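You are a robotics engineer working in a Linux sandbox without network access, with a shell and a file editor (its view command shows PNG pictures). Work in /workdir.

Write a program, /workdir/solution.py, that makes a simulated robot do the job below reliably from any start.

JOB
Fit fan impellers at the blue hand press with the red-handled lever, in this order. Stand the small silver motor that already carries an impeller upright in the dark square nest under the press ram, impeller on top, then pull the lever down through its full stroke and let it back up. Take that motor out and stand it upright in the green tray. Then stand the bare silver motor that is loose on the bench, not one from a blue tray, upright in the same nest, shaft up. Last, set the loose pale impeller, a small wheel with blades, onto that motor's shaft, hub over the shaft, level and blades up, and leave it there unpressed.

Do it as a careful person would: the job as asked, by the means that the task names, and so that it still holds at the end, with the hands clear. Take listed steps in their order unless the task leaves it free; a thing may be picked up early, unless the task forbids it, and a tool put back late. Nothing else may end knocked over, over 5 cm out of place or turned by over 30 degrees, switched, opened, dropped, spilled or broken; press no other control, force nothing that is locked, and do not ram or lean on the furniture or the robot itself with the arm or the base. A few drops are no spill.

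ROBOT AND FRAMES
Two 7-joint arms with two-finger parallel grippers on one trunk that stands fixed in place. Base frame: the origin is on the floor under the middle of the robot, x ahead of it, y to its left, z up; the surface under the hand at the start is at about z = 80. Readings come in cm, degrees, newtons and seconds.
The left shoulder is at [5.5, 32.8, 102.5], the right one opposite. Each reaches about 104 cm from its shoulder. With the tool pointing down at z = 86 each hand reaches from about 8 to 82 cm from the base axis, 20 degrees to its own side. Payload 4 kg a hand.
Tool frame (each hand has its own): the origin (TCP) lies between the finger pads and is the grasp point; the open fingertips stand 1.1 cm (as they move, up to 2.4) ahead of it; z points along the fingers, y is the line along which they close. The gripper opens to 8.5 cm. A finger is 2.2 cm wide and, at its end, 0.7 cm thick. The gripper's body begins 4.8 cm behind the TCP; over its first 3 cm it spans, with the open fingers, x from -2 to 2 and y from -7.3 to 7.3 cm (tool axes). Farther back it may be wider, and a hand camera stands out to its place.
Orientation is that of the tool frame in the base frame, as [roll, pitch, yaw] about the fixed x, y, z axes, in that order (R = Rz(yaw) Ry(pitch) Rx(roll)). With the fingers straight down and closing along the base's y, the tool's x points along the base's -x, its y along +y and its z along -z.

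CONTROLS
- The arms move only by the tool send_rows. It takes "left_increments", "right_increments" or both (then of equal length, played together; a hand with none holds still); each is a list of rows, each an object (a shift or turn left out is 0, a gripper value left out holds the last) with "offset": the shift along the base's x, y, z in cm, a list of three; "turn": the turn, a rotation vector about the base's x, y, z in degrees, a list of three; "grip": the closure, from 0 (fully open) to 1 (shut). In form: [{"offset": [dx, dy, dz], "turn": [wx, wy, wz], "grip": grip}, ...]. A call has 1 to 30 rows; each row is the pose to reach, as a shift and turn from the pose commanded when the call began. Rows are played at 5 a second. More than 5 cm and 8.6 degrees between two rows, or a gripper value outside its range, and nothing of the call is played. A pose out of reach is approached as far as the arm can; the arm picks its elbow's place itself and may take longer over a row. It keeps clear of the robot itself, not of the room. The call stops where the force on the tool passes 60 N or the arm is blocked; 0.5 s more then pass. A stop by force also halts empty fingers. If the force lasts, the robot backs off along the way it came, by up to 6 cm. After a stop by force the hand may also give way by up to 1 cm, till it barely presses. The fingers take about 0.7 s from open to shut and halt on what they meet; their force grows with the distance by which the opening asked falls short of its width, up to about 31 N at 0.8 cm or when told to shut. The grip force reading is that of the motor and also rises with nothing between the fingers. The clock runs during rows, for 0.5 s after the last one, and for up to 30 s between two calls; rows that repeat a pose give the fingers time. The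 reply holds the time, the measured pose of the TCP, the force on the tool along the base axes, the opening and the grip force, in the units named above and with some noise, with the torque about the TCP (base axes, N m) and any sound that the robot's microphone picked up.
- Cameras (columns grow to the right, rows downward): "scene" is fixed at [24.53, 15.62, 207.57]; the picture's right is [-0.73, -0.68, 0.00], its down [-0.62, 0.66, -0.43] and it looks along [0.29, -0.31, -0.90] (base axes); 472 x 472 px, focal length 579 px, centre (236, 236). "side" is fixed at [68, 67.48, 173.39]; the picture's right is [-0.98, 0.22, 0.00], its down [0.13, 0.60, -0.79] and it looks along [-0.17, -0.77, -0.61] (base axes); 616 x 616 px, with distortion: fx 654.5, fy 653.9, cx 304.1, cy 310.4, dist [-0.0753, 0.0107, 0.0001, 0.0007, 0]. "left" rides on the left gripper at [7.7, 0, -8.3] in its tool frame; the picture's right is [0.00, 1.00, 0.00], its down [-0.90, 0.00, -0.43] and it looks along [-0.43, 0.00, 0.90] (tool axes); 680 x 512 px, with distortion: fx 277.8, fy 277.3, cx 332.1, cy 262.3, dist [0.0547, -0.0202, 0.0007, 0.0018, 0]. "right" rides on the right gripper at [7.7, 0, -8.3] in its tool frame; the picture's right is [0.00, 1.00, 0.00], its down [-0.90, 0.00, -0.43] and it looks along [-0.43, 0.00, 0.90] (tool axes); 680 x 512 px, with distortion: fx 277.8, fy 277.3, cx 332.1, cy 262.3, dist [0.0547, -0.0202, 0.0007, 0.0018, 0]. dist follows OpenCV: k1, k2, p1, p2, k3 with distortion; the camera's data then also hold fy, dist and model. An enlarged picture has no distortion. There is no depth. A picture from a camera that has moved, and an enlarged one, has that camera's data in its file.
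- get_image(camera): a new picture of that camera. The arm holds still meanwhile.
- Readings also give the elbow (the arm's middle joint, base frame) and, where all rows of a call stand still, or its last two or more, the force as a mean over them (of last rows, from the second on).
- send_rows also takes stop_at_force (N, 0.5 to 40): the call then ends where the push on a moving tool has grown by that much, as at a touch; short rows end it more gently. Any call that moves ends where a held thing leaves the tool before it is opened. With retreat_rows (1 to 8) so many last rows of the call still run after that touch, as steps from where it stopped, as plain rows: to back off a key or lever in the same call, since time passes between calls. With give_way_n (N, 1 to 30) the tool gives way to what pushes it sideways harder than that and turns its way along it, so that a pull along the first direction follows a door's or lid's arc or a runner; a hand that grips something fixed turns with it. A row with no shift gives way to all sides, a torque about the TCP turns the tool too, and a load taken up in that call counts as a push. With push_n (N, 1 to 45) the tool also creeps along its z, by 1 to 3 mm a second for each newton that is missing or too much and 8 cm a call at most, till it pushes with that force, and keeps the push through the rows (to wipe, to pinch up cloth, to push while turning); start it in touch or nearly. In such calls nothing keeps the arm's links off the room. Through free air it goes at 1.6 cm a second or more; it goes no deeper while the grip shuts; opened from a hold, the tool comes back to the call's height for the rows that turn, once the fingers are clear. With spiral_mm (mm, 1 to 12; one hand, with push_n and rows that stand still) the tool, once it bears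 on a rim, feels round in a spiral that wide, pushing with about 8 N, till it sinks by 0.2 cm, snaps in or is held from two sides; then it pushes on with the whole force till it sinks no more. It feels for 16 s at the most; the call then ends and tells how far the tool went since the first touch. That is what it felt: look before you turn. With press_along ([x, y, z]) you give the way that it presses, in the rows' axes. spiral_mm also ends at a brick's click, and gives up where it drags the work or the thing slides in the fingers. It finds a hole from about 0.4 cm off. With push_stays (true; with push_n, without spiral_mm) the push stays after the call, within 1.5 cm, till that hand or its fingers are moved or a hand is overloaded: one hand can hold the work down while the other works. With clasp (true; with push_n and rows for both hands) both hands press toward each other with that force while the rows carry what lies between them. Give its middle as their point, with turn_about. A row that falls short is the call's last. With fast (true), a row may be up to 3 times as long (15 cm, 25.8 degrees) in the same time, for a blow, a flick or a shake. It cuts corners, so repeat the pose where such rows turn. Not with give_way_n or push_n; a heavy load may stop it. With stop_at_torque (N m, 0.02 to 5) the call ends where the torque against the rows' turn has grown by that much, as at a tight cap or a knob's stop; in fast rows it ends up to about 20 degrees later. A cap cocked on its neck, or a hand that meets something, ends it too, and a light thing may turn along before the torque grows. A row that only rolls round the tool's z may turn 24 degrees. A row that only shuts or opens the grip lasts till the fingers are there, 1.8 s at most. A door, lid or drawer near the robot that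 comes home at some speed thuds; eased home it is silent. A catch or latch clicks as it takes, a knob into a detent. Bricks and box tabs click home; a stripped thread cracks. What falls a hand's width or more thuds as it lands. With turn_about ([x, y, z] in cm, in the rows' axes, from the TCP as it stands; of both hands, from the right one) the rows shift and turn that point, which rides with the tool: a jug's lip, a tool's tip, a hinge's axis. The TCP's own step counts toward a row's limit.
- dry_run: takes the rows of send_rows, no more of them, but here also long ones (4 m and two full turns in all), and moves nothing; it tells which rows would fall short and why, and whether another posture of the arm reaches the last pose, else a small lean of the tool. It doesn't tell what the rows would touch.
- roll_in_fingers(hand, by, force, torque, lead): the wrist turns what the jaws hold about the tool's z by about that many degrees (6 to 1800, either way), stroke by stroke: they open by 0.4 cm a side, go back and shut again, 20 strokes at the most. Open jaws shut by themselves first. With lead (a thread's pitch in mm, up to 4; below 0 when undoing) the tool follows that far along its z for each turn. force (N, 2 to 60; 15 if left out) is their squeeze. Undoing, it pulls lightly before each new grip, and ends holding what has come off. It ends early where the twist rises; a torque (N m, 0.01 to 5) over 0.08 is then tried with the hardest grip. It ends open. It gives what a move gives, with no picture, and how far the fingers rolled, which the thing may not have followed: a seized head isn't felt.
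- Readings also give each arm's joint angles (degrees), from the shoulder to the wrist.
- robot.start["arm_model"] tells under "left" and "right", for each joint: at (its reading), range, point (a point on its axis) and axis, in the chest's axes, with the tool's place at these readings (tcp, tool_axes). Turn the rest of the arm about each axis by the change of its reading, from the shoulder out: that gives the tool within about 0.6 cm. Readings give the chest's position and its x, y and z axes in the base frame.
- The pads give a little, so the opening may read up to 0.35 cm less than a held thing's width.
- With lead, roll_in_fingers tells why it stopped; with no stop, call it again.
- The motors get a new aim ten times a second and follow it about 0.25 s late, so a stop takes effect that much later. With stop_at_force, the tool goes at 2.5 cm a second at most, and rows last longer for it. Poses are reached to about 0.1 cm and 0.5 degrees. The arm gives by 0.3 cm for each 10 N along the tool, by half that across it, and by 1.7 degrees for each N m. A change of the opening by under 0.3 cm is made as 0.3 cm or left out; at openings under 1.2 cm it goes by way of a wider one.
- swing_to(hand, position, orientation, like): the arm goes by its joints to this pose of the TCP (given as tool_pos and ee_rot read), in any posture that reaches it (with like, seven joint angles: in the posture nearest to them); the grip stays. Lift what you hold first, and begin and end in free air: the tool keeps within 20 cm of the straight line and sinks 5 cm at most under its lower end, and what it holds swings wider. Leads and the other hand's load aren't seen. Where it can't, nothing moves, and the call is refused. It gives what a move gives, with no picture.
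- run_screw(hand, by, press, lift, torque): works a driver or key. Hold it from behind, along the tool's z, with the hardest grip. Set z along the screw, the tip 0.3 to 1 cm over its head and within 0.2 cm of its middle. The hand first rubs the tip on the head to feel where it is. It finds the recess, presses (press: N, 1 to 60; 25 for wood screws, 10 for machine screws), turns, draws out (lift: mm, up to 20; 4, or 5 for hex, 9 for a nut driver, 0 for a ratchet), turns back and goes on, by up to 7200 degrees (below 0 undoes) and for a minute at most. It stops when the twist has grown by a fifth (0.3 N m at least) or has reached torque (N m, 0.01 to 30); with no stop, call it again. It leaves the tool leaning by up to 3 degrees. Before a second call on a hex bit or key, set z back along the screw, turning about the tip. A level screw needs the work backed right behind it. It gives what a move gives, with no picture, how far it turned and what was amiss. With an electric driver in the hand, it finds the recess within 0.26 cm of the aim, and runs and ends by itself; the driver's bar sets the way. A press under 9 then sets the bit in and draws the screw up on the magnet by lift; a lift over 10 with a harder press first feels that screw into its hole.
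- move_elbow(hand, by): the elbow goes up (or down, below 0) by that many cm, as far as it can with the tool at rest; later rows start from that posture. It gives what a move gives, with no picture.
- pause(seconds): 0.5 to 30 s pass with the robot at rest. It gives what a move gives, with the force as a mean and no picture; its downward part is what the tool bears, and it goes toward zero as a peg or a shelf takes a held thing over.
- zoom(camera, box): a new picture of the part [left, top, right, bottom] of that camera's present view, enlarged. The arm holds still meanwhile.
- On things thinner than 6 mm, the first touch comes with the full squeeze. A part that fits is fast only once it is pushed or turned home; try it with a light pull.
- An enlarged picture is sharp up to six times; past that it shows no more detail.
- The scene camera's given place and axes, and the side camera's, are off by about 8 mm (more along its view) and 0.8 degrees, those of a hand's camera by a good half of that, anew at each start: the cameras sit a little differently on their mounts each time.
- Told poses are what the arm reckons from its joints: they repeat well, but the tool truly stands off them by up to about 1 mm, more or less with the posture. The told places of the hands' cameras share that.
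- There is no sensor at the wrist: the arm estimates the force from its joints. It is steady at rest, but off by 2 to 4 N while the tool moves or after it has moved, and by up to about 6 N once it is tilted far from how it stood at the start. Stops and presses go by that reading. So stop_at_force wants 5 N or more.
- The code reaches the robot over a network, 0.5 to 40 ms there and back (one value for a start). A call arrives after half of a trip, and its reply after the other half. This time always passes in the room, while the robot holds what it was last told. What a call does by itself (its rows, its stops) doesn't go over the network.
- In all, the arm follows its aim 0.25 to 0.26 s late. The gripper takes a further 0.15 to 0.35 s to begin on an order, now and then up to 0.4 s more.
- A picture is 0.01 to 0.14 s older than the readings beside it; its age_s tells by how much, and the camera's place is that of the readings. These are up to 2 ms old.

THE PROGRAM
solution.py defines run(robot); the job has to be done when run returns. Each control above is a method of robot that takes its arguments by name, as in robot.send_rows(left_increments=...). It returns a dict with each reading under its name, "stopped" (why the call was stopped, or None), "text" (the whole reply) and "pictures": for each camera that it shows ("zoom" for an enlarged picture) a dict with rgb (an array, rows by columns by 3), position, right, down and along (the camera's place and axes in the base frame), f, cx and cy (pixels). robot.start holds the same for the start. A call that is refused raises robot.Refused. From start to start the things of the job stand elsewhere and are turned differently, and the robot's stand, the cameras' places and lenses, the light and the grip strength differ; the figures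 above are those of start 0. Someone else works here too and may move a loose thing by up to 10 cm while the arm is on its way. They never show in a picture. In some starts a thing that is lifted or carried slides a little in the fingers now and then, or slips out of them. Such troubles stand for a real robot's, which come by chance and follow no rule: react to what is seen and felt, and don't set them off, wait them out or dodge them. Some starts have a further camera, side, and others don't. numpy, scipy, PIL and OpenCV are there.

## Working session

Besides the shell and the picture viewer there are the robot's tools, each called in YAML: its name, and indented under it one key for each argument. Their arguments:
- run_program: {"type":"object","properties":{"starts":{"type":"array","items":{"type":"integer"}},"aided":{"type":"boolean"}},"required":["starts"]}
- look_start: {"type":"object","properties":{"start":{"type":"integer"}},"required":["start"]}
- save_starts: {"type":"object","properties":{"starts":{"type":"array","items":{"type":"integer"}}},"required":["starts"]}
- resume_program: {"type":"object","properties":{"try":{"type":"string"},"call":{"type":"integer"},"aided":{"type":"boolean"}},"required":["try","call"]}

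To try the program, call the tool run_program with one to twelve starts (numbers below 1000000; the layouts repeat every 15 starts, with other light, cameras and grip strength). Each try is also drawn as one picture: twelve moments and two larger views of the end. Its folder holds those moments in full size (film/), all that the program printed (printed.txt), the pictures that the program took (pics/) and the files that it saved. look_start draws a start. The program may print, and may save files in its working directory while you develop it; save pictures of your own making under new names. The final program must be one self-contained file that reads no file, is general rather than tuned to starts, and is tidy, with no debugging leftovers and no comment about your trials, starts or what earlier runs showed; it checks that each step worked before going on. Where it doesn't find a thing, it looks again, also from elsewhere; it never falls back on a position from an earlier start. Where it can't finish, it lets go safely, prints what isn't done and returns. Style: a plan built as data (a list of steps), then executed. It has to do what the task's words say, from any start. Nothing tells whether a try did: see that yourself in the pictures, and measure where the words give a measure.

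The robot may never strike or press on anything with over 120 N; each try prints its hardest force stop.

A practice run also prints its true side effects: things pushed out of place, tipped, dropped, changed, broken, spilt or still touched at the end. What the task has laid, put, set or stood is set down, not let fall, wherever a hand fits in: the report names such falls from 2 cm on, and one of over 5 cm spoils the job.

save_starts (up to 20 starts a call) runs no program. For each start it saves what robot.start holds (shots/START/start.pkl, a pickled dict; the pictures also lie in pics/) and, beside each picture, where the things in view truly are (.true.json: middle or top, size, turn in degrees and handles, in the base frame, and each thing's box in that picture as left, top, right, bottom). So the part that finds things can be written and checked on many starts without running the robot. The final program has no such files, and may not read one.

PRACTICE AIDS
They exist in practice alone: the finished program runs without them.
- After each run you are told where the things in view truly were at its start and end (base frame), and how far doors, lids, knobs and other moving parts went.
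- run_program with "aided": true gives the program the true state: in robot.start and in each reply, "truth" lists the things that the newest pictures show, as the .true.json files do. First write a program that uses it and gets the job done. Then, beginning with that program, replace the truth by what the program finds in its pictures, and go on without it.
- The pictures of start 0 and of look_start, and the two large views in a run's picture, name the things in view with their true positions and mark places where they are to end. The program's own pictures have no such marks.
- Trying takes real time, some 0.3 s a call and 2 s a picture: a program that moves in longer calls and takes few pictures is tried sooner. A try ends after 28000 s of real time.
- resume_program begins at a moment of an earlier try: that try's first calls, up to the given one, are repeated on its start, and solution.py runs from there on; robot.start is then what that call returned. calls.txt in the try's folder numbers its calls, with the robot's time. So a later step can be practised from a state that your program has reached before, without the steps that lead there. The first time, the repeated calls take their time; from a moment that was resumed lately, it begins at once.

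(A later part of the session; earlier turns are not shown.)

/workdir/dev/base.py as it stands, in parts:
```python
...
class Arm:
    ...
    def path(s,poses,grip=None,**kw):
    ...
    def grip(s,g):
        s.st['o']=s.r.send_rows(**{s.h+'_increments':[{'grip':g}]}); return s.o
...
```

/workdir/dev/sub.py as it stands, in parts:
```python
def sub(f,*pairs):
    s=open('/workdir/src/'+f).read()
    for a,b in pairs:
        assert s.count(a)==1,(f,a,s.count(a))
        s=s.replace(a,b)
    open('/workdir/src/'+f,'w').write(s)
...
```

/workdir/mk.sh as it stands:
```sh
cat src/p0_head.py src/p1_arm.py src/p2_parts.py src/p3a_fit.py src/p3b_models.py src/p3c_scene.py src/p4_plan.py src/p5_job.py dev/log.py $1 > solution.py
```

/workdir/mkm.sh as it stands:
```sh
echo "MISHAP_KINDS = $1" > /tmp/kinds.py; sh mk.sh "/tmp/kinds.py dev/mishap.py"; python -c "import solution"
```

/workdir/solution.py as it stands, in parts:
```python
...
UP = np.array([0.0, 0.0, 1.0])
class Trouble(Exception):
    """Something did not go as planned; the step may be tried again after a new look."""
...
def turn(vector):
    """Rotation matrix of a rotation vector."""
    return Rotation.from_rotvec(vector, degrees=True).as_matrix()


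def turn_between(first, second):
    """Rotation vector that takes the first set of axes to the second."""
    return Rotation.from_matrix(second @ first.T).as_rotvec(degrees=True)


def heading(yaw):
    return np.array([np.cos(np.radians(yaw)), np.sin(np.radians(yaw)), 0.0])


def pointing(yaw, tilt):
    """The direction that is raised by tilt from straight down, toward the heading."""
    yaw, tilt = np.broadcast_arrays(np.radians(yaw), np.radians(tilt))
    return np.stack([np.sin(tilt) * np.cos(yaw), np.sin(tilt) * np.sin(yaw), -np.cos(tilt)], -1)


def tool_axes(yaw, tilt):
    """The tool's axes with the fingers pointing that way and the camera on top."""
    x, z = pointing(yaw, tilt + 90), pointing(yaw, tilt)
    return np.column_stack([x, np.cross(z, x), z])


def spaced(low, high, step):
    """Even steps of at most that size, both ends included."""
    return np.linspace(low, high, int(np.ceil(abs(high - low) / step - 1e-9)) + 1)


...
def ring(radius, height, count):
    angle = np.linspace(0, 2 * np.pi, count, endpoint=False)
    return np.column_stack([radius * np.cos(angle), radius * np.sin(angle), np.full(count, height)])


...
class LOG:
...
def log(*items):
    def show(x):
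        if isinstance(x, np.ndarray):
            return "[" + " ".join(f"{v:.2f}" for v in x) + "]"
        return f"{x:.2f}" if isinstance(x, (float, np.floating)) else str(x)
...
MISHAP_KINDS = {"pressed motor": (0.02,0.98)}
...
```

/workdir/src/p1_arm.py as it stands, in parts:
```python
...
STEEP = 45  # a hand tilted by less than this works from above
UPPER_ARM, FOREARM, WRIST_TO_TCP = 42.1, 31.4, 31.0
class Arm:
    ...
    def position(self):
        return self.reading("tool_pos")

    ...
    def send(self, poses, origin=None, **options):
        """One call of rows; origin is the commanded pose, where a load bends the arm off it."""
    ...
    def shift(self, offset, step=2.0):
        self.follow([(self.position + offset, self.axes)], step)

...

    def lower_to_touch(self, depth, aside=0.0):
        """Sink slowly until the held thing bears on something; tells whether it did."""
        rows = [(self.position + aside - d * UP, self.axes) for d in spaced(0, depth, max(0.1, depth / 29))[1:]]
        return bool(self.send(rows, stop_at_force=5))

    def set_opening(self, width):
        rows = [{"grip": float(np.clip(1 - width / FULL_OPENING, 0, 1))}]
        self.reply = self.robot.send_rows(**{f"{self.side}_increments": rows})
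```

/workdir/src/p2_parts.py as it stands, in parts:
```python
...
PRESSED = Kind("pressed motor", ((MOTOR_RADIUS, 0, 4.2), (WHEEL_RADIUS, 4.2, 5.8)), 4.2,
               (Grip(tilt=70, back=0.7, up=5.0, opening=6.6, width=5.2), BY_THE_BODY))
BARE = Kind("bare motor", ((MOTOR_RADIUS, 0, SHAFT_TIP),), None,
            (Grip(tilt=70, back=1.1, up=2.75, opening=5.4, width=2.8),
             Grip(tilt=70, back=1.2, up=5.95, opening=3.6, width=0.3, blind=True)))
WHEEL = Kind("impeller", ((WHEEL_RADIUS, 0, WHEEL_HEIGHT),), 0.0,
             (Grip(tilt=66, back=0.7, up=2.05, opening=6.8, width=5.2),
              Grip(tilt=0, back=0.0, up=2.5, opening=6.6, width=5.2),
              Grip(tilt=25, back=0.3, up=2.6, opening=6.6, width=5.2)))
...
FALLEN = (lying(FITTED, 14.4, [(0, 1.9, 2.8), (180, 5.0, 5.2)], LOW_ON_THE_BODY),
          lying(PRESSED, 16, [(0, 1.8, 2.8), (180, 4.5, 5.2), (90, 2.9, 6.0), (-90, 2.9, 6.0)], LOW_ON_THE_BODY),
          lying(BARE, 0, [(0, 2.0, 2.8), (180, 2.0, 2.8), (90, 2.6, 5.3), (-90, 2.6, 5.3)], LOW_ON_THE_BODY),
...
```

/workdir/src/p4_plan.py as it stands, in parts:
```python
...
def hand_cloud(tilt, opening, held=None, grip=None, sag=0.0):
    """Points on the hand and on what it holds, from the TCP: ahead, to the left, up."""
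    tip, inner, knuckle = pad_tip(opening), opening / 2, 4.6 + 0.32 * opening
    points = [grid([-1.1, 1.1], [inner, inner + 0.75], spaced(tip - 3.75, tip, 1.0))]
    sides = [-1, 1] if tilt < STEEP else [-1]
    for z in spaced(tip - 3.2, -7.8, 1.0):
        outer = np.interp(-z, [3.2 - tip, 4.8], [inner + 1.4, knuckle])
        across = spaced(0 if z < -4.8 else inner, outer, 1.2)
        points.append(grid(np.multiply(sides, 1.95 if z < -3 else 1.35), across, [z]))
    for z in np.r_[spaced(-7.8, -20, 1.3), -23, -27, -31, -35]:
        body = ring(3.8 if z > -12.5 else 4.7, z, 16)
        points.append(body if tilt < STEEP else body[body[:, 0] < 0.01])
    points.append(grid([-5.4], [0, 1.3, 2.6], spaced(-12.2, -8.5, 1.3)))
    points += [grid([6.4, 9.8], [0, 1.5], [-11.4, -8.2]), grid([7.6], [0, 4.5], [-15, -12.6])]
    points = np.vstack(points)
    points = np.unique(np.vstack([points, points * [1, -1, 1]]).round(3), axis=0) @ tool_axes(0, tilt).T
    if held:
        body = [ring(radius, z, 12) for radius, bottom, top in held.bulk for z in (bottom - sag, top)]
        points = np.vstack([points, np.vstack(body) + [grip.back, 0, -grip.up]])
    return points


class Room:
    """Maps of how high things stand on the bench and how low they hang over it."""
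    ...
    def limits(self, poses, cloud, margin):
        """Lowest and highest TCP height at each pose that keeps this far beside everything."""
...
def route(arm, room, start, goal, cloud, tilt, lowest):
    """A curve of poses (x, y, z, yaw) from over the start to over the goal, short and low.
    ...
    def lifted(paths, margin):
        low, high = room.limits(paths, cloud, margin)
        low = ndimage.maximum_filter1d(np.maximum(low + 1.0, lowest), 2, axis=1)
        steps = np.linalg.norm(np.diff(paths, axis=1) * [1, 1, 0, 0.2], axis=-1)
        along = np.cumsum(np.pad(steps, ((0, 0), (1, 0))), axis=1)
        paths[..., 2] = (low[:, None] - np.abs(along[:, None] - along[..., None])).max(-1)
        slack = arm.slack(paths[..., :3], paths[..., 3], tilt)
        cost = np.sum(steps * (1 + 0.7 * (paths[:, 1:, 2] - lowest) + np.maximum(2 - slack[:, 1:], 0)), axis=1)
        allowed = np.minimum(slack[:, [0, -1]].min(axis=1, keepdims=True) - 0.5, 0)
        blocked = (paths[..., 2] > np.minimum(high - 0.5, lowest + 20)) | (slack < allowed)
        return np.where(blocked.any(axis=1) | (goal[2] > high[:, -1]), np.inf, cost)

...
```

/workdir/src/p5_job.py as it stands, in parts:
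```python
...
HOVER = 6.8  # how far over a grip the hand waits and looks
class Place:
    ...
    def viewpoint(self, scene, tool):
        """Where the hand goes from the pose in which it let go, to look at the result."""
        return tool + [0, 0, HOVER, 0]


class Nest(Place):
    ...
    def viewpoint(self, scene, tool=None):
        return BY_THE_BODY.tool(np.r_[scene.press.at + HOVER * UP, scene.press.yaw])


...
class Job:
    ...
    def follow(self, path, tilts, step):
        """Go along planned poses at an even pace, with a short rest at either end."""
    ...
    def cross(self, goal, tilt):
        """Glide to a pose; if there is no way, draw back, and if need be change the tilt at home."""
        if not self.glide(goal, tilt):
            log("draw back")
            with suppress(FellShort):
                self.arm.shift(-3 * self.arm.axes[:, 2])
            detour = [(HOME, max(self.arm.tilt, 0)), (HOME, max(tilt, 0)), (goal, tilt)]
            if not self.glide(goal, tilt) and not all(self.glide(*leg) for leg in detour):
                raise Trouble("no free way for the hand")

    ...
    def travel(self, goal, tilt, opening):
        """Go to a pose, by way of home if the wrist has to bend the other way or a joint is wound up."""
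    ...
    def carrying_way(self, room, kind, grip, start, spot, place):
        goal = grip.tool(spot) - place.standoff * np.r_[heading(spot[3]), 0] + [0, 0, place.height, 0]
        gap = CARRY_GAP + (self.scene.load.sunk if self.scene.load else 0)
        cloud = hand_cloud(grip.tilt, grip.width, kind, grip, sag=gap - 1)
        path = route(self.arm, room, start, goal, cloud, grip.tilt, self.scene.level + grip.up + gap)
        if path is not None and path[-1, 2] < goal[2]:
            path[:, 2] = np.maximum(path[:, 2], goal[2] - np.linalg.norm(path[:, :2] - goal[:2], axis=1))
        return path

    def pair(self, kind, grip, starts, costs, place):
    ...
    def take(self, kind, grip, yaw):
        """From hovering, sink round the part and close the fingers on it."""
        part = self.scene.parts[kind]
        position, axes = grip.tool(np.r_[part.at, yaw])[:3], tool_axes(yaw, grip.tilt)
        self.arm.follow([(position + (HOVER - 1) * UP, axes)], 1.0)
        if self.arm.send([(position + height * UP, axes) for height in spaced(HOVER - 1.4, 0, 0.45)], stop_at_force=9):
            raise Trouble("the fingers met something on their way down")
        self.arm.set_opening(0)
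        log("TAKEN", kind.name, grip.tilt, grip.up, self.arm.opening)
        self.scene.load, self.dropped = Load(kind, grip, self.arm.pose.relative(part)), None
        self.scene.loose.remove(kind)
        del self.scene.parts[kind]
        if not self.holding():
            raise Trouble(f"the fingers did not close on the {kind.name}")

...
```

run_program:
  starts: [75,76,77,78,79,80]

```text
start 75: the program ran to its end; ended at 405 s after 239 calls; force stops 0; side effects: none; picture: runs/028_start75/film.png
truly, at the start (base frame, cm): motor with loose impeller middle [56.9, 0.5, 82.6], turned 3.0 degrees; arbor press nest top [68.0, 3.0, 83.8], turned -90.0 degrees; arbor press lever middle [74.5, -3.0, 116.3], turned to -0.0 degrees (shut 0.0, open 100.0); passed tray top [49.2, -45.5, 80.4], turned -92.0 degrees; untested small motor middle [47.2, -18.0, 82.6], turned 145.0 degrees; unchecked impeller middle [40.6, -13.8, 80.8], turned 82.0 degrees; motor tester ram middle [70.0, -30.0, 103.9], slid to 0.0 (shut 0.0, open 8.5); passed tray middle [49.2, -45.5, 81.5], turned -92.0 degrees; motor tester power switch middle [67.5, -42.7, 84.8], turned to 0.0 degrees (shut 0.0, open 70.0); arbor press ram middle [68.0, 3.0, 106.5], slid to -0.0 (shut 0.0, open 6.0); motor tester start button middle [68.1, -48.0, 84.5], slid to -0.0 (shut 0.0, open 0.4)
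truly, at the end (base frame, cm): motor with loose impeller middle [48.8, -37.1, 83.0], turned 117.0 degrees; arbor press nest top [68.0, 3.0, 83.8], turned -90.0 degrees; arbor press lever middle [74.5, -3.0, 116.3], turned to -0.0 degrees (shut 0.0, open 100.0); passed tray top [49.2, -45.5, 80.4], turned -92.0 degrees; untested small motor middle [68.0, 3.1, 86.4], turned -165.0 degrees; unchecked impeller middle [68.0, 3.1, 89.9], turned 150.0 degrees; arbor press ram middle [68.0, 3.0, 106.5], slid to 0.0 (shut 0.0, open 6.0); motor tester ram middle [70.0, -30.0, 103.9], slid to 0.0 (shut 0.0, open 8.5); motor bench tools drawer middle [42.0, -23.0, 69.0], slid to 0.0 (shut 0.0, open 35.2); motor reject tray middle [40.0, -68.3, 82.5], turned 0.0 degrees; impeller middle [48.8, -37.1, 85.4], slid to 0.5 (shut 0.0, open 0.5)
truly, parts that move: arbor press lever turns from 0 (shut) to 100 (open) degrees: -0 at the start, -0 to 100 on the way, -0 at the end; motor tester ram slides from 0 (shut) to 85 (open) mm: 0 at the start, 0 to 0 on the way, 0 at the end; motor tester power switch turns from 0 (shut) to 70 (open) degrees: 0 at the start, 0 to 0 on the way, 0 at the end; arbor press ram slides from 0 (shut) to 60 (open) mm: -0 at the start, -0 to 60 on the way, 0 at the end; motor tester start button slides from 0 (shut) to 4 (open) mm: -0 at the start, -0 to -0 on the way, -0 at the end; impeller balancer power switch turns from 0 (shut) to 70 (open) degrees: 0 at the start, 0 to 0 on the way, 0 at the end; impeller slides from 0 (shut) to 5 (open) mm: 0 at the start, 0 to 5 on the way, 5 at the end; motor bench tools drawer slides from 0 (shut) to 352 (open) mm: 0 at the start, 0 to 0 on the way, 0 at the end
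Trouble while trying to stand that motor in the green tray: practice mishap.
Trouble while trying to stand that motor in the green tray: the arm was stopped: stopped in row 14 (left hand): the held thing left the tool; the commanded pose is now the measured one.
The job is done.

start 76: the program ran to its end; ended at 364 s after 214 calls; force stops 0; side effects: none; picture: runs/028_start76/film.png
truly, at the start (base frame, cm): motor with loose impeller middle [65.6, 19.3, 82.6], turned 137.0 degrees; arbor press nest top [68.0, 8.0, 83.8], turned -90.0 degrees; arbor press lever middle [74.5, 2.0, 116.3], turned to -0.0 degrees (shut 0.0, open 100.0); passed tray top [37.9, -22.1, 80.4], turned 90.0 degrees; untested small motor middle [51.5, 6.1, 82.6], turned 90.0 degrees; unchecked impeller middle [39.9, -3.9, 80.8], turned -77.0 degrees; passed tray middle [37.9, -22.1, 81.5], turned 90.0 degrees; motor reject tray middle [40.0, -48.1, 82.5], turned 0.0 degrees; motor tester ram middle [70.0, -25.0, 103.9], slid to 0.0 (shut 0.0, open 8.5); arbor press ram middle [68.0, 8.0, 106.5], slid to -0.0 (shut 0.0, open 6.0); motor tester power switch middle [67.5, -37.7, 84.8], turned to 0.0 degrees (shut 0.0, open 70.0); impeller middle [65.6, 19.3, 85.5], slid to 0.0 (shut 0.0, open 0.5); motor tester start button middle [68.1, -43.0, 84.5], slid to -0.0 (shut 0.0, open 0.4)
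truly, at the end (base frame, cm): motor with loose impeller middle [40.0, -13.7, 83.0], turned 74.0 degrees; arbor press nest top [68.0, 8.0, 83.8], turned -90.0 degrees; arbor press lever middle [74.5, 2.0, 116.3], turned to -0.0 degrees (shut 0.0, open 100.0); passed tray top [37.9, -22.1, 80.4], turned 90.0 degrees; untested small motor middle [68.0, 7.9, 86.4], turned 130.0 degrees; unchecked impeller middle [67.9, 7.9, 89.9], turned 0.0 degrees; arbor press ram middle [68.0, 8.0, 106.5], slid to 0.0 (shut 0.0, open 6.0); impeller middle [40.0, -13.7, 85.4], slid to 0.5 (shut 0.0, open 0.5); motor tester ram middle [70.0, -25.0, 103.9], slid to 0.0 (shut 0.0, open 8.5); passed tray middle [37.9, -22.1, 81.5], turned 90.0 degrees; motor bench tools drawer middle [42.0, -18.0, 69.0], slid to 0.0 (shut 0.0, open 35.2); to check tray middle [38.0, -73.1, 81.5], turned -90.0 degrees; motor reject tray middle [40.0, -48.1, 82.5], turned 0.0 degrees
truly, parts that move: arbor press lever turns from 0 (shut) to 100 (open) degrees: -0 at the start, -0 to 100 on the way, -0 at the end; motor tester ram slides from 0 (shut) to 85 (open) mm: 0 at the start, 0 to 0 on the way, 0 at the end; arbor press ram slides from 0 (shut) to 60 (open) mm: -0 at the start, -0 to 60 on the way, 0 at the end; motor tester power switch turns from 0 (shut) to 70 (open) degrees: 0 at the start, 0 to 0 on the way, 0 at the end; impeller slides from 0 (shut) to 5 (open) mm: 0 at the start, 0 to 5 on the way, 5 at the end; motor tester start button slides from 0 (shut) to 4 (open) mm: -0 at the start, -0 to -0 on the way, -0 at the end; impeller balancer power switch turns from 0 (shut) to 70 (open) degrees: 0 at the start, 0 to 0 on the way, 0 at the end; motor bench tools drawer slides from 0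 (shut) to 352 (open) mm: 0 at the start, 0 to 0 on the way, 0 at the end
Trouble while trying to stand that motor in the green tray: practice mishap.
The job is done.

start 77: the program ran to its end; ended at 564 s after 319 calls; force stops 0; side effects: none; picture: runs/028_start77/film.png
truly, at the start (base frame, cm): motor with loose impeller middle [56.8, 9.9, 82.6], turned 165.0 degrees; arbor press nest top [68.0, 3.0, 83.8], turned -90.0 degrees; arbor press lever middle [74.5, -3.0, 116.3], turned to -0.0 degrees (shut 0.0, open 100.0); passed tray top [50.0, -42.3, 80.4], turned -102.0 degrees; untested small motor middle [64.5, -7.0, 82.6], turned 7.0 degrees; unchecked impeller middle [50.0, -22.0, 80.8], turned -64.0 degrees; motor tester ram middle [70.0, -30.0, 103.9], slid to 0.0 (shut 0.0, open 8.5); passed tray middle [50.0, -42.3, 81.5], turned -102.0 degrees; impeller middle [56.8, 9.9, 85.5], slid to 0.0 (shut 0.0, open 0.5); motor tester power switch middle [67.5, -42.7, 84.8], turned to 0.0 degrees (shut 0.0, open 70.0); arbor press ram middle [68.0, 3.0, 106.5], slid to -0.0 (shut 0.0, open 6.0); motor tester start button middle [68.1, -48.0, 84.5], slid to -0.0 (shut 0.0, open 0.4)
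truly, at the end (base frame, cm): motor with loose impeller middle [47.0, -33.1, 83.0], turned 157.0 degrees; arbor press nest top [68.0, 3.0, 83.8], turned -90.0 degrees; arbor press lever middle [74.5, -3.0, 116.3], turned to -0.0 degrees (shut 0.0, open 100.0); passed tray top [50.0, -42.3, 80.4], turned -102.0 degrees; untested small motor middle [68.0, 3.0, 86.4], turned 20.0 degrees; unchecked impeller middle [67.9, 3.0, 89.9], turned -44.0 degrees; arbor press ram middle [68.0, 3.0, 106.5], slid to 0.0 (shut 0.0, open 6.0); motor tester ram middle [70.0, -30.0, 103.9], slid to 0.0 (shut 0.0, open 8.5); motor bench tools drawer middle [42.0, -23.0, 69.0], slid to 0.0 (shut 0.0, open 35.2); impeller middle [47.0, -33.1, 85.4], slid to 0.5 (shut 0.0, open 0.5); motor reject tray middle [40.0, -68.7, 82.5], turned 0.0 degrees
truly, parts that move: arbor press lever turns from 0 (shut) to 100 (open) degrees: -0 at the start, -0 to 100 on the way, -0 at the end; motor tester ram slides from 0 (shut) to 85 (open) mm: 0 at the start, 0 to 0 on the way, 0 at the end; impeller slides from 0 (shut) to 5 (open) mm: 0 at the start, 0 to 5 on the way, 5 at the end; motor tester power switch turns from 0 (shut) to 70 (open) degrees: 0 at the start, 0 to 0 on the way, 0 at the end; arbor press ram slides from 0 (shut) to 60 (open) mm: -0 at the start, -0 to 60 on the way, 0 at the end; motor tester start button slides from 0 (shut) to 4 (open) mm: -0 at the start, -0 to -0 on the way, -0 at the end; impeller balancer power switch turns from 0 (shut) to 70 (open) degrees: 0 at the start, 0 to 0 on the way, 0 at the end; motor bench tools drawer slides from 0 (shut) to 352 (open) mm: 0 at the start, 0 to 0 on the way, 0 at the end
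Trouble while trying to stand that motor in the green tray: practice mishap.
Trouble while trying to stand that motor in the green tray: the fingers did not close on the fallen pressed motor.
Trouble while getting clear: no free way for the hand.
Trouble while trying to stand that motor in the green tray: no free way for the hand.
Trouble while getting clear: the arm was stopped: stopped in row 2 (left hand): the arm was blocked (forearm on something outside); the commanded pose is now the measured one.
Trouble while trying to stand that motor in the green tray: the arm was stopped: stopped in row 2 (left hand): the arm was blocked (forearm on something outside); the commanded pose is now the measured one.
Trouble while getting clear: the arm was stopped: stopped in row 2 (left hand): the arm was blocked; the commanded pose is now the measured one.
Trouble while trying to stand that motor in the green tray: the arm was stopped: stopped in row 2 (left hand): the arm was blocked (forearm on something outside); the commanded pose is now the measured one.
Trouble while trying to stand that motor in the green tray: the arm was stopped: stopped in row 7 (left hand): the held thing left the tool; the commanded pose is now the measured one.
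The job is done.

start 78: the program ran to its end; ended at 271 s after 169 calls; force stops 0; side effects: none; picture: runs/028_start78/film.png
truly, at the start (base frame, cm): motor with loose impeller middle [51.6, 8.8, 82.6], turned -58.0 degrees; arbor press nest top [68.0, 8.0, 83.8], turned -90.0 degrees; arbor press lever middle [74.5, 2.0, 116.3], turned to -0.0 degrees (shut 0.0, open 100.0); passed tray top [39.9, -24.6, 80.4], turned -136.0 degrees; untested small motor middle [44.6, 20.5, 82.6], turned 142.0 degrees; unchecked impeller middle [45.3, -3.3, 80.8], turned 5.0 degrees; passed tray middle [39.9, -24.6, 81.5], turned -136.0 degrees; motor tester ram middle [70.0, -25.0, 103.9], slid to 0.0 (shut 0.0, open 8.5); motor reject tray middle [40.0, -51.1, 82.5], turned 0.0 degrees; impeller middle [51.6, 8.8, 85.5], slid to 0.0 (shut 0.0, open 0.5); arbor press ram middle [68.0, 8.0, 106.5], slid to -0.0 (shut 0.0, open 6.0); motor tester power switch middle [67.5, -37.7, 84.8], turned to 0.0 degrees (shut 0.0, open 70.0); motor tester start button middle [68.1, -43.0, 84.5], slid to -0.0 (shut 0.0, open 0.4)
truly, at the end (base frame, cm): motor with loose impeller middle [45.5, -18.3, 83.0], turned -122.0 degrees; arbor press nest top [68.0, 8.0, 83.8], turned -90.0 degrees; arbor press lever middle [74.5, 2.0, 116.3], turned to -0.0 degrees (shut 0.0, open 100.0); passed tray top [39.9, -24.6, 80.4], turned -136.0 degrees; untested small motor middle [68.0, 8.0, 86.4], turned 121.0 degrees; unchecked impeller middle [68.0, 8.0, 89.9], turned 71.0 degrees; arbor press ram middle [68.0, 8.0, 106.5], slid to 0.0 (shut 0.0, open 6.0); impeller middle [45.5, -18.3, 85.4], slid to 0.5 (shut 0.0, open 0.5); motor tester ram middle [70.0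, -25.0, 103.9], slid to 0.0 (shut 0.0, open 8.5); motor bench tools drawer middle [42.0, -18.0, 69.0], slid to 0.0 (shut 0.0, open 35.2); passed tray middle [39.9, -24.6, 81.5], turned -136.0 degrees; motor reject tray middle [40.0, -51.1, 82.5], turned 0.0 degrees; to check tray middle [38.0, -76.1, 81.5], turned -90.0 degrees
truly, parts that move: arbor press lever turns from 0 (shut) to 100 (open) degrees: -0 at the start, -0 to 100 on the way, -0 at the end; motor tester ram slides from 0 (shut) to 85 (open) mm: 0 at the start, 0 to 0 on the way, 0 at the end; impeller slides from 0 (shut) to 5 (open) mm: 0 at the start, 0 to 5 on the way, 5 at the end; arbor press ram slides from 0 (shut) to 60 (open) mm: -0 at the start, -0 to 60 on the way, 0 at the end; motor tester power switch turns from 0 (shut) to 70 (open) degrees: 0 at the start, 0 to 0 on the way, 0 at the end; motor tester start button slides from 0 (shut) to 4 (open) mm: -0 at the start, -0 to -0 on the way, -0 at the end; impeller balancer power switch turns from 0 (shut) to 70 (open) degrees: 0 at the start, 0 to 0 on the way, 0 at the end; motor bench tools drawer slides from 0 (shut) to 352 (open) mm: 0 at the start, 0 to 0 on the way, 0 at the end
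Trouble while trying to stand that motor in the green tray: practice mishap.
The job is done.

start 79: the program ran to its end; ended at 420 s after 249 calls; force stops 0; side effects: none; picture: runs/028_start79/film.png
truly, at the start (base frame, cm): motor with loose impeller middle [59.3, 27.4, 82.6], turned 174.0 degrees; arbor press nest top [68.0, 8.0, 83.8], turned -90.0 degrees; arbor press lever middle [74.5, 2.0, 116.3], turned to -0.0 degrees (shut 0.0, open 100.0); passed tray top [35.1, -25.1, 80.4], turned 153.0 degrees; untested small motor middle [43.4, -8.0, 82.6], turned -25.0 degrees; unchecked impeller middle [50.0, -0.7, 80.8], turned 171.0 degrees; passed tray middle [35.1, -25.1, 81.5], turned 153.0 degrees; motor reject tray middle [40.0, -47.8, 82.5], turned 0.0 degrees; motor tester ram middle [70.0, -25.0, 103.9], slid to 0.0 (shut 0.0, open 8.5); impeller middle [59.3, 27.4, 85.5], slid to 0.0 (shut 0.0, open 0.5); arbor press ram middle [68.0, 8.0, 106.5], slid to -0.0 (shut 0.0, open 6.0); motor tester power switch middle [67.5, -37.7, 84.8], turned to 0.0 degrees (shut 0.0, open 70.0); motor tester start button middle [68.1, -43.0, 84.5], slid to -0.0 (shut 0.0, open 0.4)
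truly, at the end (base frame, cm): motor with loose impeller middle [34.9, -19.4, 83.0], turned -128.0 degrees; arbor press nest top [68.0, 8.0, 83.8], turned -90.0 degrees; arbor press lever middle [74.5, 2.0, 116.3], turned to -0.0 degrees (shut 0.0, open 100.0); passed tray top [35.1, -25.1, 80.4], turned 154.0 degrees; untested small motor middle [67.9, 8.0, 86.4], turned 49.0 degrees; unchecked impeller middle [67.9, 8.0, 89.9], turned 140.0 degrees; arbor press ram middle [68.0, 8.0, 106.5], slid to 0.0 (shut 0.0, open 6.0); impeller middle [34.9, -19.4, 85.4], slid to 0.5 (shut 0.0, open 0.5); motor tester ram middle [70.0, -25.0, 103.9], slid to 0.0 (shut 0.0, open 8.5); motor bench tools drawer middle [42.0, -18.0, 69.0], slid to 0.0 (shut 0.0, open 35.2); passed tray middle [35.1, -25.1, 81.5], turned 154.0 degrees; to check tray middle [38.0, -72.8, 81.5], turned -90.0 degrees; motor reject tray middle [40.0, -47.8, 82.5], turned 0.0 degrees
truly, parts that move: arbor press lever turns from 0 (shut) to 100 (open) degrees: -0 at the start, -0 to 100 on the way, -0 at the end; motor tester ram slides from 0 (shut) to 85 (open) mm: 0 at the start, 0 to 0 on the way, 0 at the end; impeller slides from 0 (shut) to 5 (open) mm: 0 at the start, 0 to 5 on the way, 5 at the end; arbor press ram slides from 0 (shut) to 60 (open) mm: -0 at the start, -0 to 60 on the way, 0 at the end; motor tester power switch turns from 0 (shut) to 70 (open) degrees: 0 at the start, 0 to 0 on the way, 0 at the end; motor tester start button slides from 0 (shut) to 4 (open) mm: -0 at the start, -0 to -0 on the way, -0 at the end; impeller balancer power switch turns from 0 (shut) to 70 (open) degrees: 0 at the start, 0 to 0 on the way, 0 at the end; motor bench tools drawer slides from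 0 (shut) to 352 (open) mm: 0 at the start, 0 to 0 on the way, 0 at the end
Trouble while trying to stand that motor in the green tray: practice mishap.
Trouble while trying to stand that motor in the green tray: the arm fell short of its aim.
The job is done.

start 80: the program ran to its end; ended at 262 s after 165 calls; force stops 1, the hardest at 219 N; side effects: none; picture: runs/028_start80/film.png
truly, at the start (base frame, cm): motor with loose impeller middle [60.0, 19.8, 82.6], turned -91.0 degrees; arbor press nest top [73.0, 13.0, 83.8], turned -90.0 degrees; arbor press lever middle [79.5, 7.0, 116.3], turned to -0.0 degrees (shut 0.0, open 100.0); passed tray top [36.9, -6.4, 80.4], turned 83.0 degrees; untested small motor middle [40.8, 12.5, 82.6], turned 114.0 degrees; unchecked impeller middle [54.9, -0.2, 80.8], turned 118.0 degrees; motor reject tray middle [45.0, -44.3, 82.5], turned 0.0 degrees; impeller middle [60.0, 19.8, 85.5], slid to 0.0 (shut 0.0, open 0.5); motor tester ram middle [75.0, -20.0, 103.9], slid to 0.0 (shut 0.0, open 8.5); arbor press ram middle [73.0, 13.0, 106.5], slid to -0.0 (shut 0.0, open 6.0); passed tray middle [36.9, -6.4, 81.5], turned 83.0 degrees
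truly, at the end (base frame, cm): motor with loose impeller middle [41.6, -8.4, 83.0], turned -171.0 degrees; arbor press nest top [73.0, 13.0, 83.8], turned -90.0 degrees; arbor press lever middle [79.5, 7.0, 116.3], turned to -0.0 degrees (shut 0.0, open 100.0); passed tray top [36.9, -6.4, 80.4], turned 83.0 degrees; untested small motor middle [73.0, 13.0, 86.4], turned -172.0 degrees; unchecked impeller middle [72.9, 13.0, 89.9], turned -155.0 degrees; arbor press ram middle [73.0, 13.0, 106.5], slid to 0.0 (shut 0.0, open 6.0); impeller middle [41.6, -8.4, 85.4], slid to 0.5 (shut 0.0, open 0.5); passed tray middle [36.9, -6.4, 81.5], turned 83.0 degrees; motor tester ram middle [75.0, -20.0, 103.9], slid to 0.0 (shut 0.0, open 8.5); motor bench tools drawer middle [47.0, -13.0, 69.0], slid to 0.0 (shut 0.0, open 35.2); to check tray middle [43.0, -69.3, 81.5], turned -90.0 degrees
truly, parts that move: arbor press lever turns from 0 (shut) to 100 (open) degrees: -0 at the start, -0 to 100 on the way, -0 at the end; impeller slides from 0 (shut) to 5 (open) mm: 0 at the start, 0 to 5 on the way, 5 at the end; motor tester ram slides from 0 (shut) to 85 (open) mm: 0 at the start, 0 to 0 on the way, 0 at the end; arbor press ram slides from 0 (shut) to 60 (open) mm: -0 at the start, -0 to 60 on the way, 0 at the end; impeller balancer power switch turns from 0 (shut) to 70 (open) degrees: 0 at the start, 0 to 0 on the way, 0 at the end; motor bench tools drawer slides from 0 (shut) to 352 (open) mm: 0 at the start, 0 to 0 on the way, 0 at the end; motor tester power switch turns from 0 (shut) to 70 (open) degrees: 0 at the start, 0 to 0 on the way, 0 at the end; motor tester start button slides from 0 (shut) to 4 (open) mm: -0 at the start, -0 to -0 on the way, -0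 at the end
Trouble while trying to stand that motor in the green tray: the arm was stopped: stopped in row 7 (left hand): the force on the tool passed its limit at 219 N (the readings are from after the stop); the commanded pose is now the measured one.
The job is done.
```

```bash
cd /workdir && show(){ sed -n '/DONE pull/,/DONE stand that/p' runs/$1/log.txt | grep -v "candidate\|no fit\|snapped\|  off\|tray" | sed -e 's/; the commanded pose is now the measured one//; s/pressed motor/P/; s/(left hand)//' | cut -c1-${2:-210}; echo; }; show 028_start80 250 | head -8; show 028_start77; show 028_start79
```

```text
125 DONE pull the lever through its stroke and let it back up
129 P 0.73 [72.96 12.95 83.81] 62.40 0.12
135 TAKEN P 70 5.00 5.16
140 STOP stopped in row 7 : the force on the tool passed its limit at 219 N (the readings are from after the stop) 1 [70.93 5.60 90.97] 5.16
140 TROUBLE the arm was stopped: stopped in row 7 : the force on the tool passed its limit at 219 N (the readings are from after the stop) [70.93 5.60 90.97 -13.00] 35.20 5.16 ['move', 'put', 'carry', '_follow_and_lose', 'follow']
145 P 0.73 [71.03 -3.44 81.54] 74.98 0.45
148 P 0.73 [70.94 -3.41 80.50] 74.98 0.45
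151   touch [0.05 -0.07 0.02] [-0.50 3.30 -0.70]
124 DONE pull the lever through its stroke and let it back up
128 P 0.65 [67.91 3.12 83.86] 78.12 0.13
134 TAKEN P 70 5.00 4.99
143 J [46.00 61.00 -39.00 46.00 -123.00 -64.00 123.00]
145 J [45.00 56.00 -39.00 55.00 -122.00 -63.00 118.00]
146 MISHAP P [51.18 -26.93 93.09 -23.10]
146 TROUBLE practice mishap [51.18 -26.93 93.09 -23.10] 27.90 0.00 ['move', 'put', 'carry', '_follow_and_lose']
146 LETGO
150 J [45.00 52.00 -40.00 64.00 -122.00 -61.00 112.00]
153 fallen P 0.42 [47.95 -25.53 80.04] 158.53 0.00
180 J [30.00 62.00 -3.00 68.00 106.00 -66.00 -55.00]
183 fallen P 0.48 [47.98 -25.51 79.99] 158.14 0.00
188 J [29.00 63.00 -3.00 67.00 105.00 -66.00 -54.00]
193 TAKEN fallen P 66 2.45 6.37
193 TROUBLE the fingers did not close on the fallen P [48.23 -24.86 82.56 -112.03] 66.00 6.37 ['move', 'put', 'take']
193 LETGO
194 draw back
195 J [27.00 68.00 -2.00 67.00 106.00 -68.00 -50.00]
195 draw back
198 J [25.00 66.00 -2.00 68.00 107.00 -70.00 -50.00]
198 TROUBLE no free way for the hand [49.78 -19.98 84.80 -112.29] 66.01 7.80 ['move', 'find', 'survey', 'travel', 'cross']
198 draw back
199 STOP stopped in row 2 : the arm was blocked (forearm on something outside) 1 [49.50 -19.54 84.90] 7.80
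199 draw back
201 STOP stopped in row 2 : the arm was blocked (forearm on something outside) 1 [48.51 -18.38 85.23] 7.80
201 TROUBLE the arm was stopped: stopped in row 2 : the arm was blocked (forearm on something outside) [48.51 -18.38 85.23 -114.18] 66.48 7.80 ['move', 'find', 'survey', 'travel', 'cross', 'shift', 'follow']
201 draw back
202 STOP stopped in row 2 : the arm was blocked 1 [48.10 -17.81 85.30] 7.80
202 draw back
204 STOP stopped in row 2 : the arm was blocked (forearm on something outside) 1 [46.84 -16.63 85.77] 7.80
204 TROUBLE the arm was stopped: stopped in row 2 : the arm was blocked (forearm on something outside) [46.84 -16.63 85.77 -116.98] 67.14 7.80 ['move', 'find', 'survey', 'travel', 'cross', 'shift', 'follow']
206 J [20.00 59.00 -1.00 73.00 112.00 -79.00 -49.00]
209 fallen P 0.50 [47.99 -25.47 80.02] 158.07 0.00
232 fallen P 0.47 [47.95 -25.56 80.01] 158.81 0.00
243 TAKEN fallen P 25 2.82 6.33
252   touch [0.06 -0.02 0.04] [0.60 -0.20 0.40]
252 LETGO
259 fallen P 0.48 [33.04 -25.46 80.03] -140.21 0.00
273 fallen P 0.59 [33.02 -25.48 80.04] -140.44 0.00
283 TAKEN fallen P -10 3.37 2.69
290 P 0.67 [32.94 -13.49 81.24] -105.10 0.77
293 P 0.67 [32.96 -13.45 80.50] -105.09 0.75
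296   touch [-0.03 0.01 -0.01] [-0.70 0.00 1.80]
296 LETGO
304 P 0.61 [33.01 -13.44 80.06] -104.91 0.18
330 P 0.61 [33.00 -13.43 80.07] -104.92 0.18
336 TAKEN P 70 5.00 5.13
338 STOP stopped in row 7 : the held thing left the tool 1 [36.03 -18.38 86.75] 1.96
338 TROUBLE the arm was stopped: stopped in row 7 : the held thing left the tool [36.03 -18.38 86.75 -110.77] 70.00 1.96 ['move', 'put', 'carry', '_follow_and_lose', 'follow', 'follow']
338 LETGO
344 fallen P 0.45 [35.48 -15.27 80.01] -38.94 0.00
379 fallen P 0.59 [35.49 -15.33 80.02] -39.31 0.00
390 TAKEN fallen P -10 3.37 2.69
399 P 0.68 [44.49 -6.31 81.14] -95.75 1.11
402 P 0.67 [44.41 -6.25 80.60] -95.75 1.10
404   touch [0.03 0.03 0.01] [-1.30 0.00 1.40]
404 LETGO
414 P 0.63 [44.56 -6.25 80.07] -95.88 0.25
438 J [12.00 51.00 -1.00 95.00 108.00 -77.00 -34.00]
440 P 0.57 [44.58 -6.23 80.07] -95.85 0.17
441 J [12.00 53.00 -1.00 95.00 107.00 -76.00 -33.00]
446 TAKEN P 70 5.00 5.15
452 P 0.69 [46.98 -33.10 84.55] -93.44 0.51
455 P 0.67 [47.01 -32.95 80.89] -93.48 0.53
458   touch [0.04 -0.02 -0.03] [0.10 -1.70 1.40]
458 LETGO
465 P 0.59 [47.07 -33.00 80.46] -93.43 0.19

127 DONE pull the lever through its stroke and let it back up
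130 P 0.74 [67.95 7.95 83.89] 82.33 0.08
136 TAKEN P 70 5.00 5.08
147 MISHAP P [52.76 -1.83 90.30 -18.86]
147 TROUBLE practice mishap [52.76 -1.83 90.30 -18.86] 28.00 0.00 ['move', 'put', 'carry', '_follow_and_lose']
147 LETGO
168 >> left hand out of reach, approached as far as the arm can: row 15 (row 15: the arm can't take that pose from this posture; short by 2.9 cm and 0.0 degr
168 TROUBLE the arm fell short of its aim [41.99 25.94 95.32 -4.78] 35.80 6.63 ['move', 'find', 'survey', 'travel', 'cross', 'glide', '_follow_and_lose', 'follow', 'follow']
179 fallen P 0.65 [51.03 -1.50 80.91] 160.03 0.00
214 fallen P 0.69 [51.03 -1.65 80.80] 159.74 0.00
223 TAKEN fallen P 66 2.96 5.08
229 J [62.00 60.00 0.00 85.00 -127.00 -85.00 30.00]
230 J [62.00 62.00 0.00 85.00 -127.00 -85.00 29.00]
232   touch [-0.01 -0.00 0.64] [0.80 1.60 -3.30]
232 LETGO
236 J [62.00 55.00 -1.00 86.00 -127.00 -88.00 33.00]
238 fallen P 0.61 [47.51 9.98 80.04] -124.57 0.00
266 fallen P 0.67 [47.55 10.02 80.06] -124.63 0.00
276 TAKEN fallen P -10 3.37 2.64
284 P 0.73 [54.01 19.29 81.26] -80.58 0.26
286 P 0.74 [53.99 19.58 80.59] -80.59 0.37
289   touch [0.06 0.00 -0.03] [1.30 -1.70 1.40]
289 LETGO
296 gone bare motor
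297 P 0.68 [54.09 19.46 80.09] -80.57 0.20
298 bare motor 0.52 [41.72 0.51 80.14] -6.00 0.77
320 J [-21.00 47.00 -1.00 109.00 104.00 -74.00 -25.00]
322 P 0.69 [54.09 19.48 80.12] -80.56 0.21
322 J [-21.00 48.00 -1.00 110.00 103.00 -73.00 -23.00]
327 TAKEN P 70 5.00 5.08
337 P 0.75 [34.87 -19.51 84.69] -83.34 0.39
340 P 0.75 [34.81 -19.49 81.02] -83.32 0.42
343   touch [0.01 -0.05 0.04] [1.80 -2.30 0.40]
343 LETGO
349 P 0.69 [34.85 -19.47 80.50] -83.19 0.30
```

```bash
cd /workdir && python - <<'E'
import sys; sys.path.insert(0,'dev')
from sub import *
sub('p4_plan.py',('''    for z in np.r_[spaced(-7.8, -20, 1.3), -23, -27, -31, -35]:
        body = ring(3.8 if z > -12.5 else 4.7, z, 16)
        points.append(body if tilt < STEEP else body[body[:, 0] < 0.01])
''','''    for z in np.r_[spaced(-7.8, -20, 1.3), -23, -26]:
        body = ring(3.8 if z > -12.5 else 4.7, z, 16)
        points.append(body if tilt < STEEP or z < -18 else body[body[:, 0] < 0.01])
'''),
('''    if held:
''','''    wrist = np.vstack([ring(4, -6.5, 6), ring(7.5, -2, 20), ring(7.5, 15, 20)]) - WRIST_TO_TCP * pointing(0, tilt)
    points = np.vstack([points, wrist])
    if held:
'''),
('"""Points on the hand and on what it holds, from','"""Points on the hand, the wrist and what is held, from'),
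('''        steps = np.linalg.norm(np.diff(paths''','''        low[:, [0, -1]] = np.maximum(low[:, [0, -1]], [start[2], goal[2]])
        steps = np.linalg.norm(np.diff(paths'''),
('''(paths[..., 2] > np.minimum(high - 0.5, lowest + 20))''','''(paths[..., 2] > np.minimum(high - 0.5, max(lowest + 20, start[2], goal[2])))'''),
("np.where(blocked.any(axis=1) | (goal[2] > high[:, -1]), np.inf, cost)","np.where(blocked.any(axis=1), np.inf, cost)"))
sub('p5_job.py',('''        path = route(self.arm, room, start, goal, cloud, grip.tilt, self.scene.level + grip.up + gap)
        if path is not None and path[-1, 2] < goal[2]:
            path[:, 2] = np.maximum(path[:, 2], goal[2] - np.linalg.norm(path[:, :2] - goal[:2], axis=1))
        return path
''','''        return route(self.arm, room, start, goal, cloud, grip.tilt, self.scene.level + grip.up + gap)
'''),
('''            with suppress(FellShort):
                self.arm.shift(-3 * self.arm.axes[:, 2])
''','''            self.arm.feel_along(-3 * self.arm.axes[:, 2], 8)
'''),
('''        if self.arm.send([(position + height * UP, axes) for height in spaced(HOVER - 1.4, 0, 0.45)], stop_at_force=9):
''','''        if self.arm.send([(position + height * UP, axes) for height in spaced(HOVER - 1.4, 0, 0.45)], stop_at_force=9):
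'''))
sub('p1_arm.py',('''    def lower_to_touch(self''','''    def feel_along(self, offset, force):
        """Creep by an offset, or until something pushes back; tells whether it did."""
        rows = [(self.position + part * offset, self.axes) for part in spaced(0, 1, 0.45 / np.linalg.norm(offset))[1:]]
        return bool(self.send(rows, stop_at_force=force))

    def lower_to_touch(self'''))
sub('p2_parts.py',("(90, 2.9, 6.0), (-90, 2.9, 6.0)","(90, 2.9, 6.3), (-90, 2.9, 6.3)"))
E
cat > dev/mishap.py <<'E'


# ---- practice harness: lets parts go in mid-carry, or knocks them over, to produce fallen parts
MISHAP = dict(kinds=MISHAP_KINDS, left=dict())
_follow = Job.follow


def _rng(job, name):
    return np.random.default_rng(int(np.asarray(job.robot.start["pictures"]["left"]["rgb"], np.int64).sum()) + len(name))


def _follow_and_lose(self, path, tilts, step):
    load = self.scene.load
    name = load and load.kind.name
    if load is None or name not in MISHAP["kinds"] or MISHAP["left"].get(name, 1) == 0:
        return _follow(self, path, tilts, step)
    MISHAP["left"][name] = 0
    rng = _rng(self, name)
    cut = int(len(path) * rng.uniform(*MISHAP["kinds"][name]))
    _follow(self, path[:max(cut, 3)], tilts, step)
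    arm, room = self.arm, Room(self.scene)
    if load.kind is not WHEEL:
        for lift, tilt, roll in ((1.2, -42, 0), (2.0, 0, 42 * rng.choice([-1, 1]))):
            axes = tool_axes(arm.yaw, arm.tilt + tilt) @ turn([0, 0, roll])
            cloud = hand_cloud(0, load.grip.opening) @ tool_axes(0, 0) @ (turn(-arm.yaw * UP) @ axes).T
            here = self.here + [0, 0, lift, 0]
            low, high = room.limits(np.array([here, here + np.r_[-3 * heading(arm.yaw) + 2 * UP, 0]]), cloud, 1.5)
            if low.max() + 0.5 < here[2] < high.min() - 3 and here[2] + cloud[:, 2].min() > self.scene.level + 0.7:
                start = arm.axes
                rotation = turn_between(start, axes)
                arm.follow([(here[:3], start), (here[:3], axes)], 1.0)
                arm.set_opening(load.grip.opening)
                arm.follow([(here[:3] - 3 * heading(here[3]) + 2 * UP, axes), (here[:3] - 3 * heading(here[3]) + 2 * UP, tool_axes(here[3], arm.tilt if tilt else load.grip.tilt))], 1.5)
                break
        else:
            arm.set_opening(load.grip.opening)
    else:
        arm.set_opening(6.8)
    log("MISHAP", name, self.here)
    raise Trouble("practice mishap")


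Job.follow = _follow_and_lose
_put = Job.put


def _put_and_knock(self, kind, place):
    """Knock a motor over in the nest: a bare or fitted one once it is there, a pressed one before it is taken."""
    name = "knock " + kind.name
    due = name in MISHAP["kinds"] and MISHAP["left"].get(name, 1)
    if not (due and kind is PRESSED):
        _put(self, kind, place)
    if due and (kind is PRESSED or isinstance(place, Nest)):
        MISHAP["left"][name] = 0
        arm, at, way = self.arm, self.scene.parts[kind].at, heading(_rng(self, name).uniform(*MISHAP["kinds"][name]))
        self.travel(Nest().viewpoint(self.scene), 70, 0)
        axes = arm.axes
        tip = at + (3.2 if kind is BARE else 5.0) * UP - 1.9 * axes[:, 2]
        reach = kind.bulk[-1][0] + 1.5
        arm.follow([(np.r_[(tip - reach * way)[:2], arm.position[2]], axes), (tip - reach * way, axes)], 1.0)
        arm.feel_along((reach + 1.2) * way, 12)
        arm.shift(3 * UP)
        arm.set_opening(6)
        log("MISHAP", name, way)
        del self.scene.parts[kind]
        raise Trouble("practice mishap")


Job.put = _put_and_knock
E
sh mkm.sh '{"bare motor": (0.1,0.98), "motor with the loose impeller": (0.1,0.98)}' && grep -c MISHAP solution.py && cat > dev/show.sh <<'E'
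# show.sh RUN FROM TO [width]
sed -n "/$2/,/$3/p" /workdir/runs/$1/log.txt | grep -v "candidate\|no fit\|snapped\|  off\|tray\( check\)\? [0-9]\|lever [0-9]\| J \|touch" | sed -e 's/; the commanded pose is now the measured one//; s/pressed motor/P/g; s/motor with the loose impeller/F/g; s/bare motor/B/g; s/(left hand)//; s/stopped in row//' -e "s/'//g" | cut -c1-${4:-190}
E
python - <<'E'
import sys; sys.path.insert(0,'/workdir/dev')
import solution as S
print(len(S.hand_cloud(70,6.4)),len(S.hand_cloud(0,6.4)))
E
```

```text
10
349 492
```

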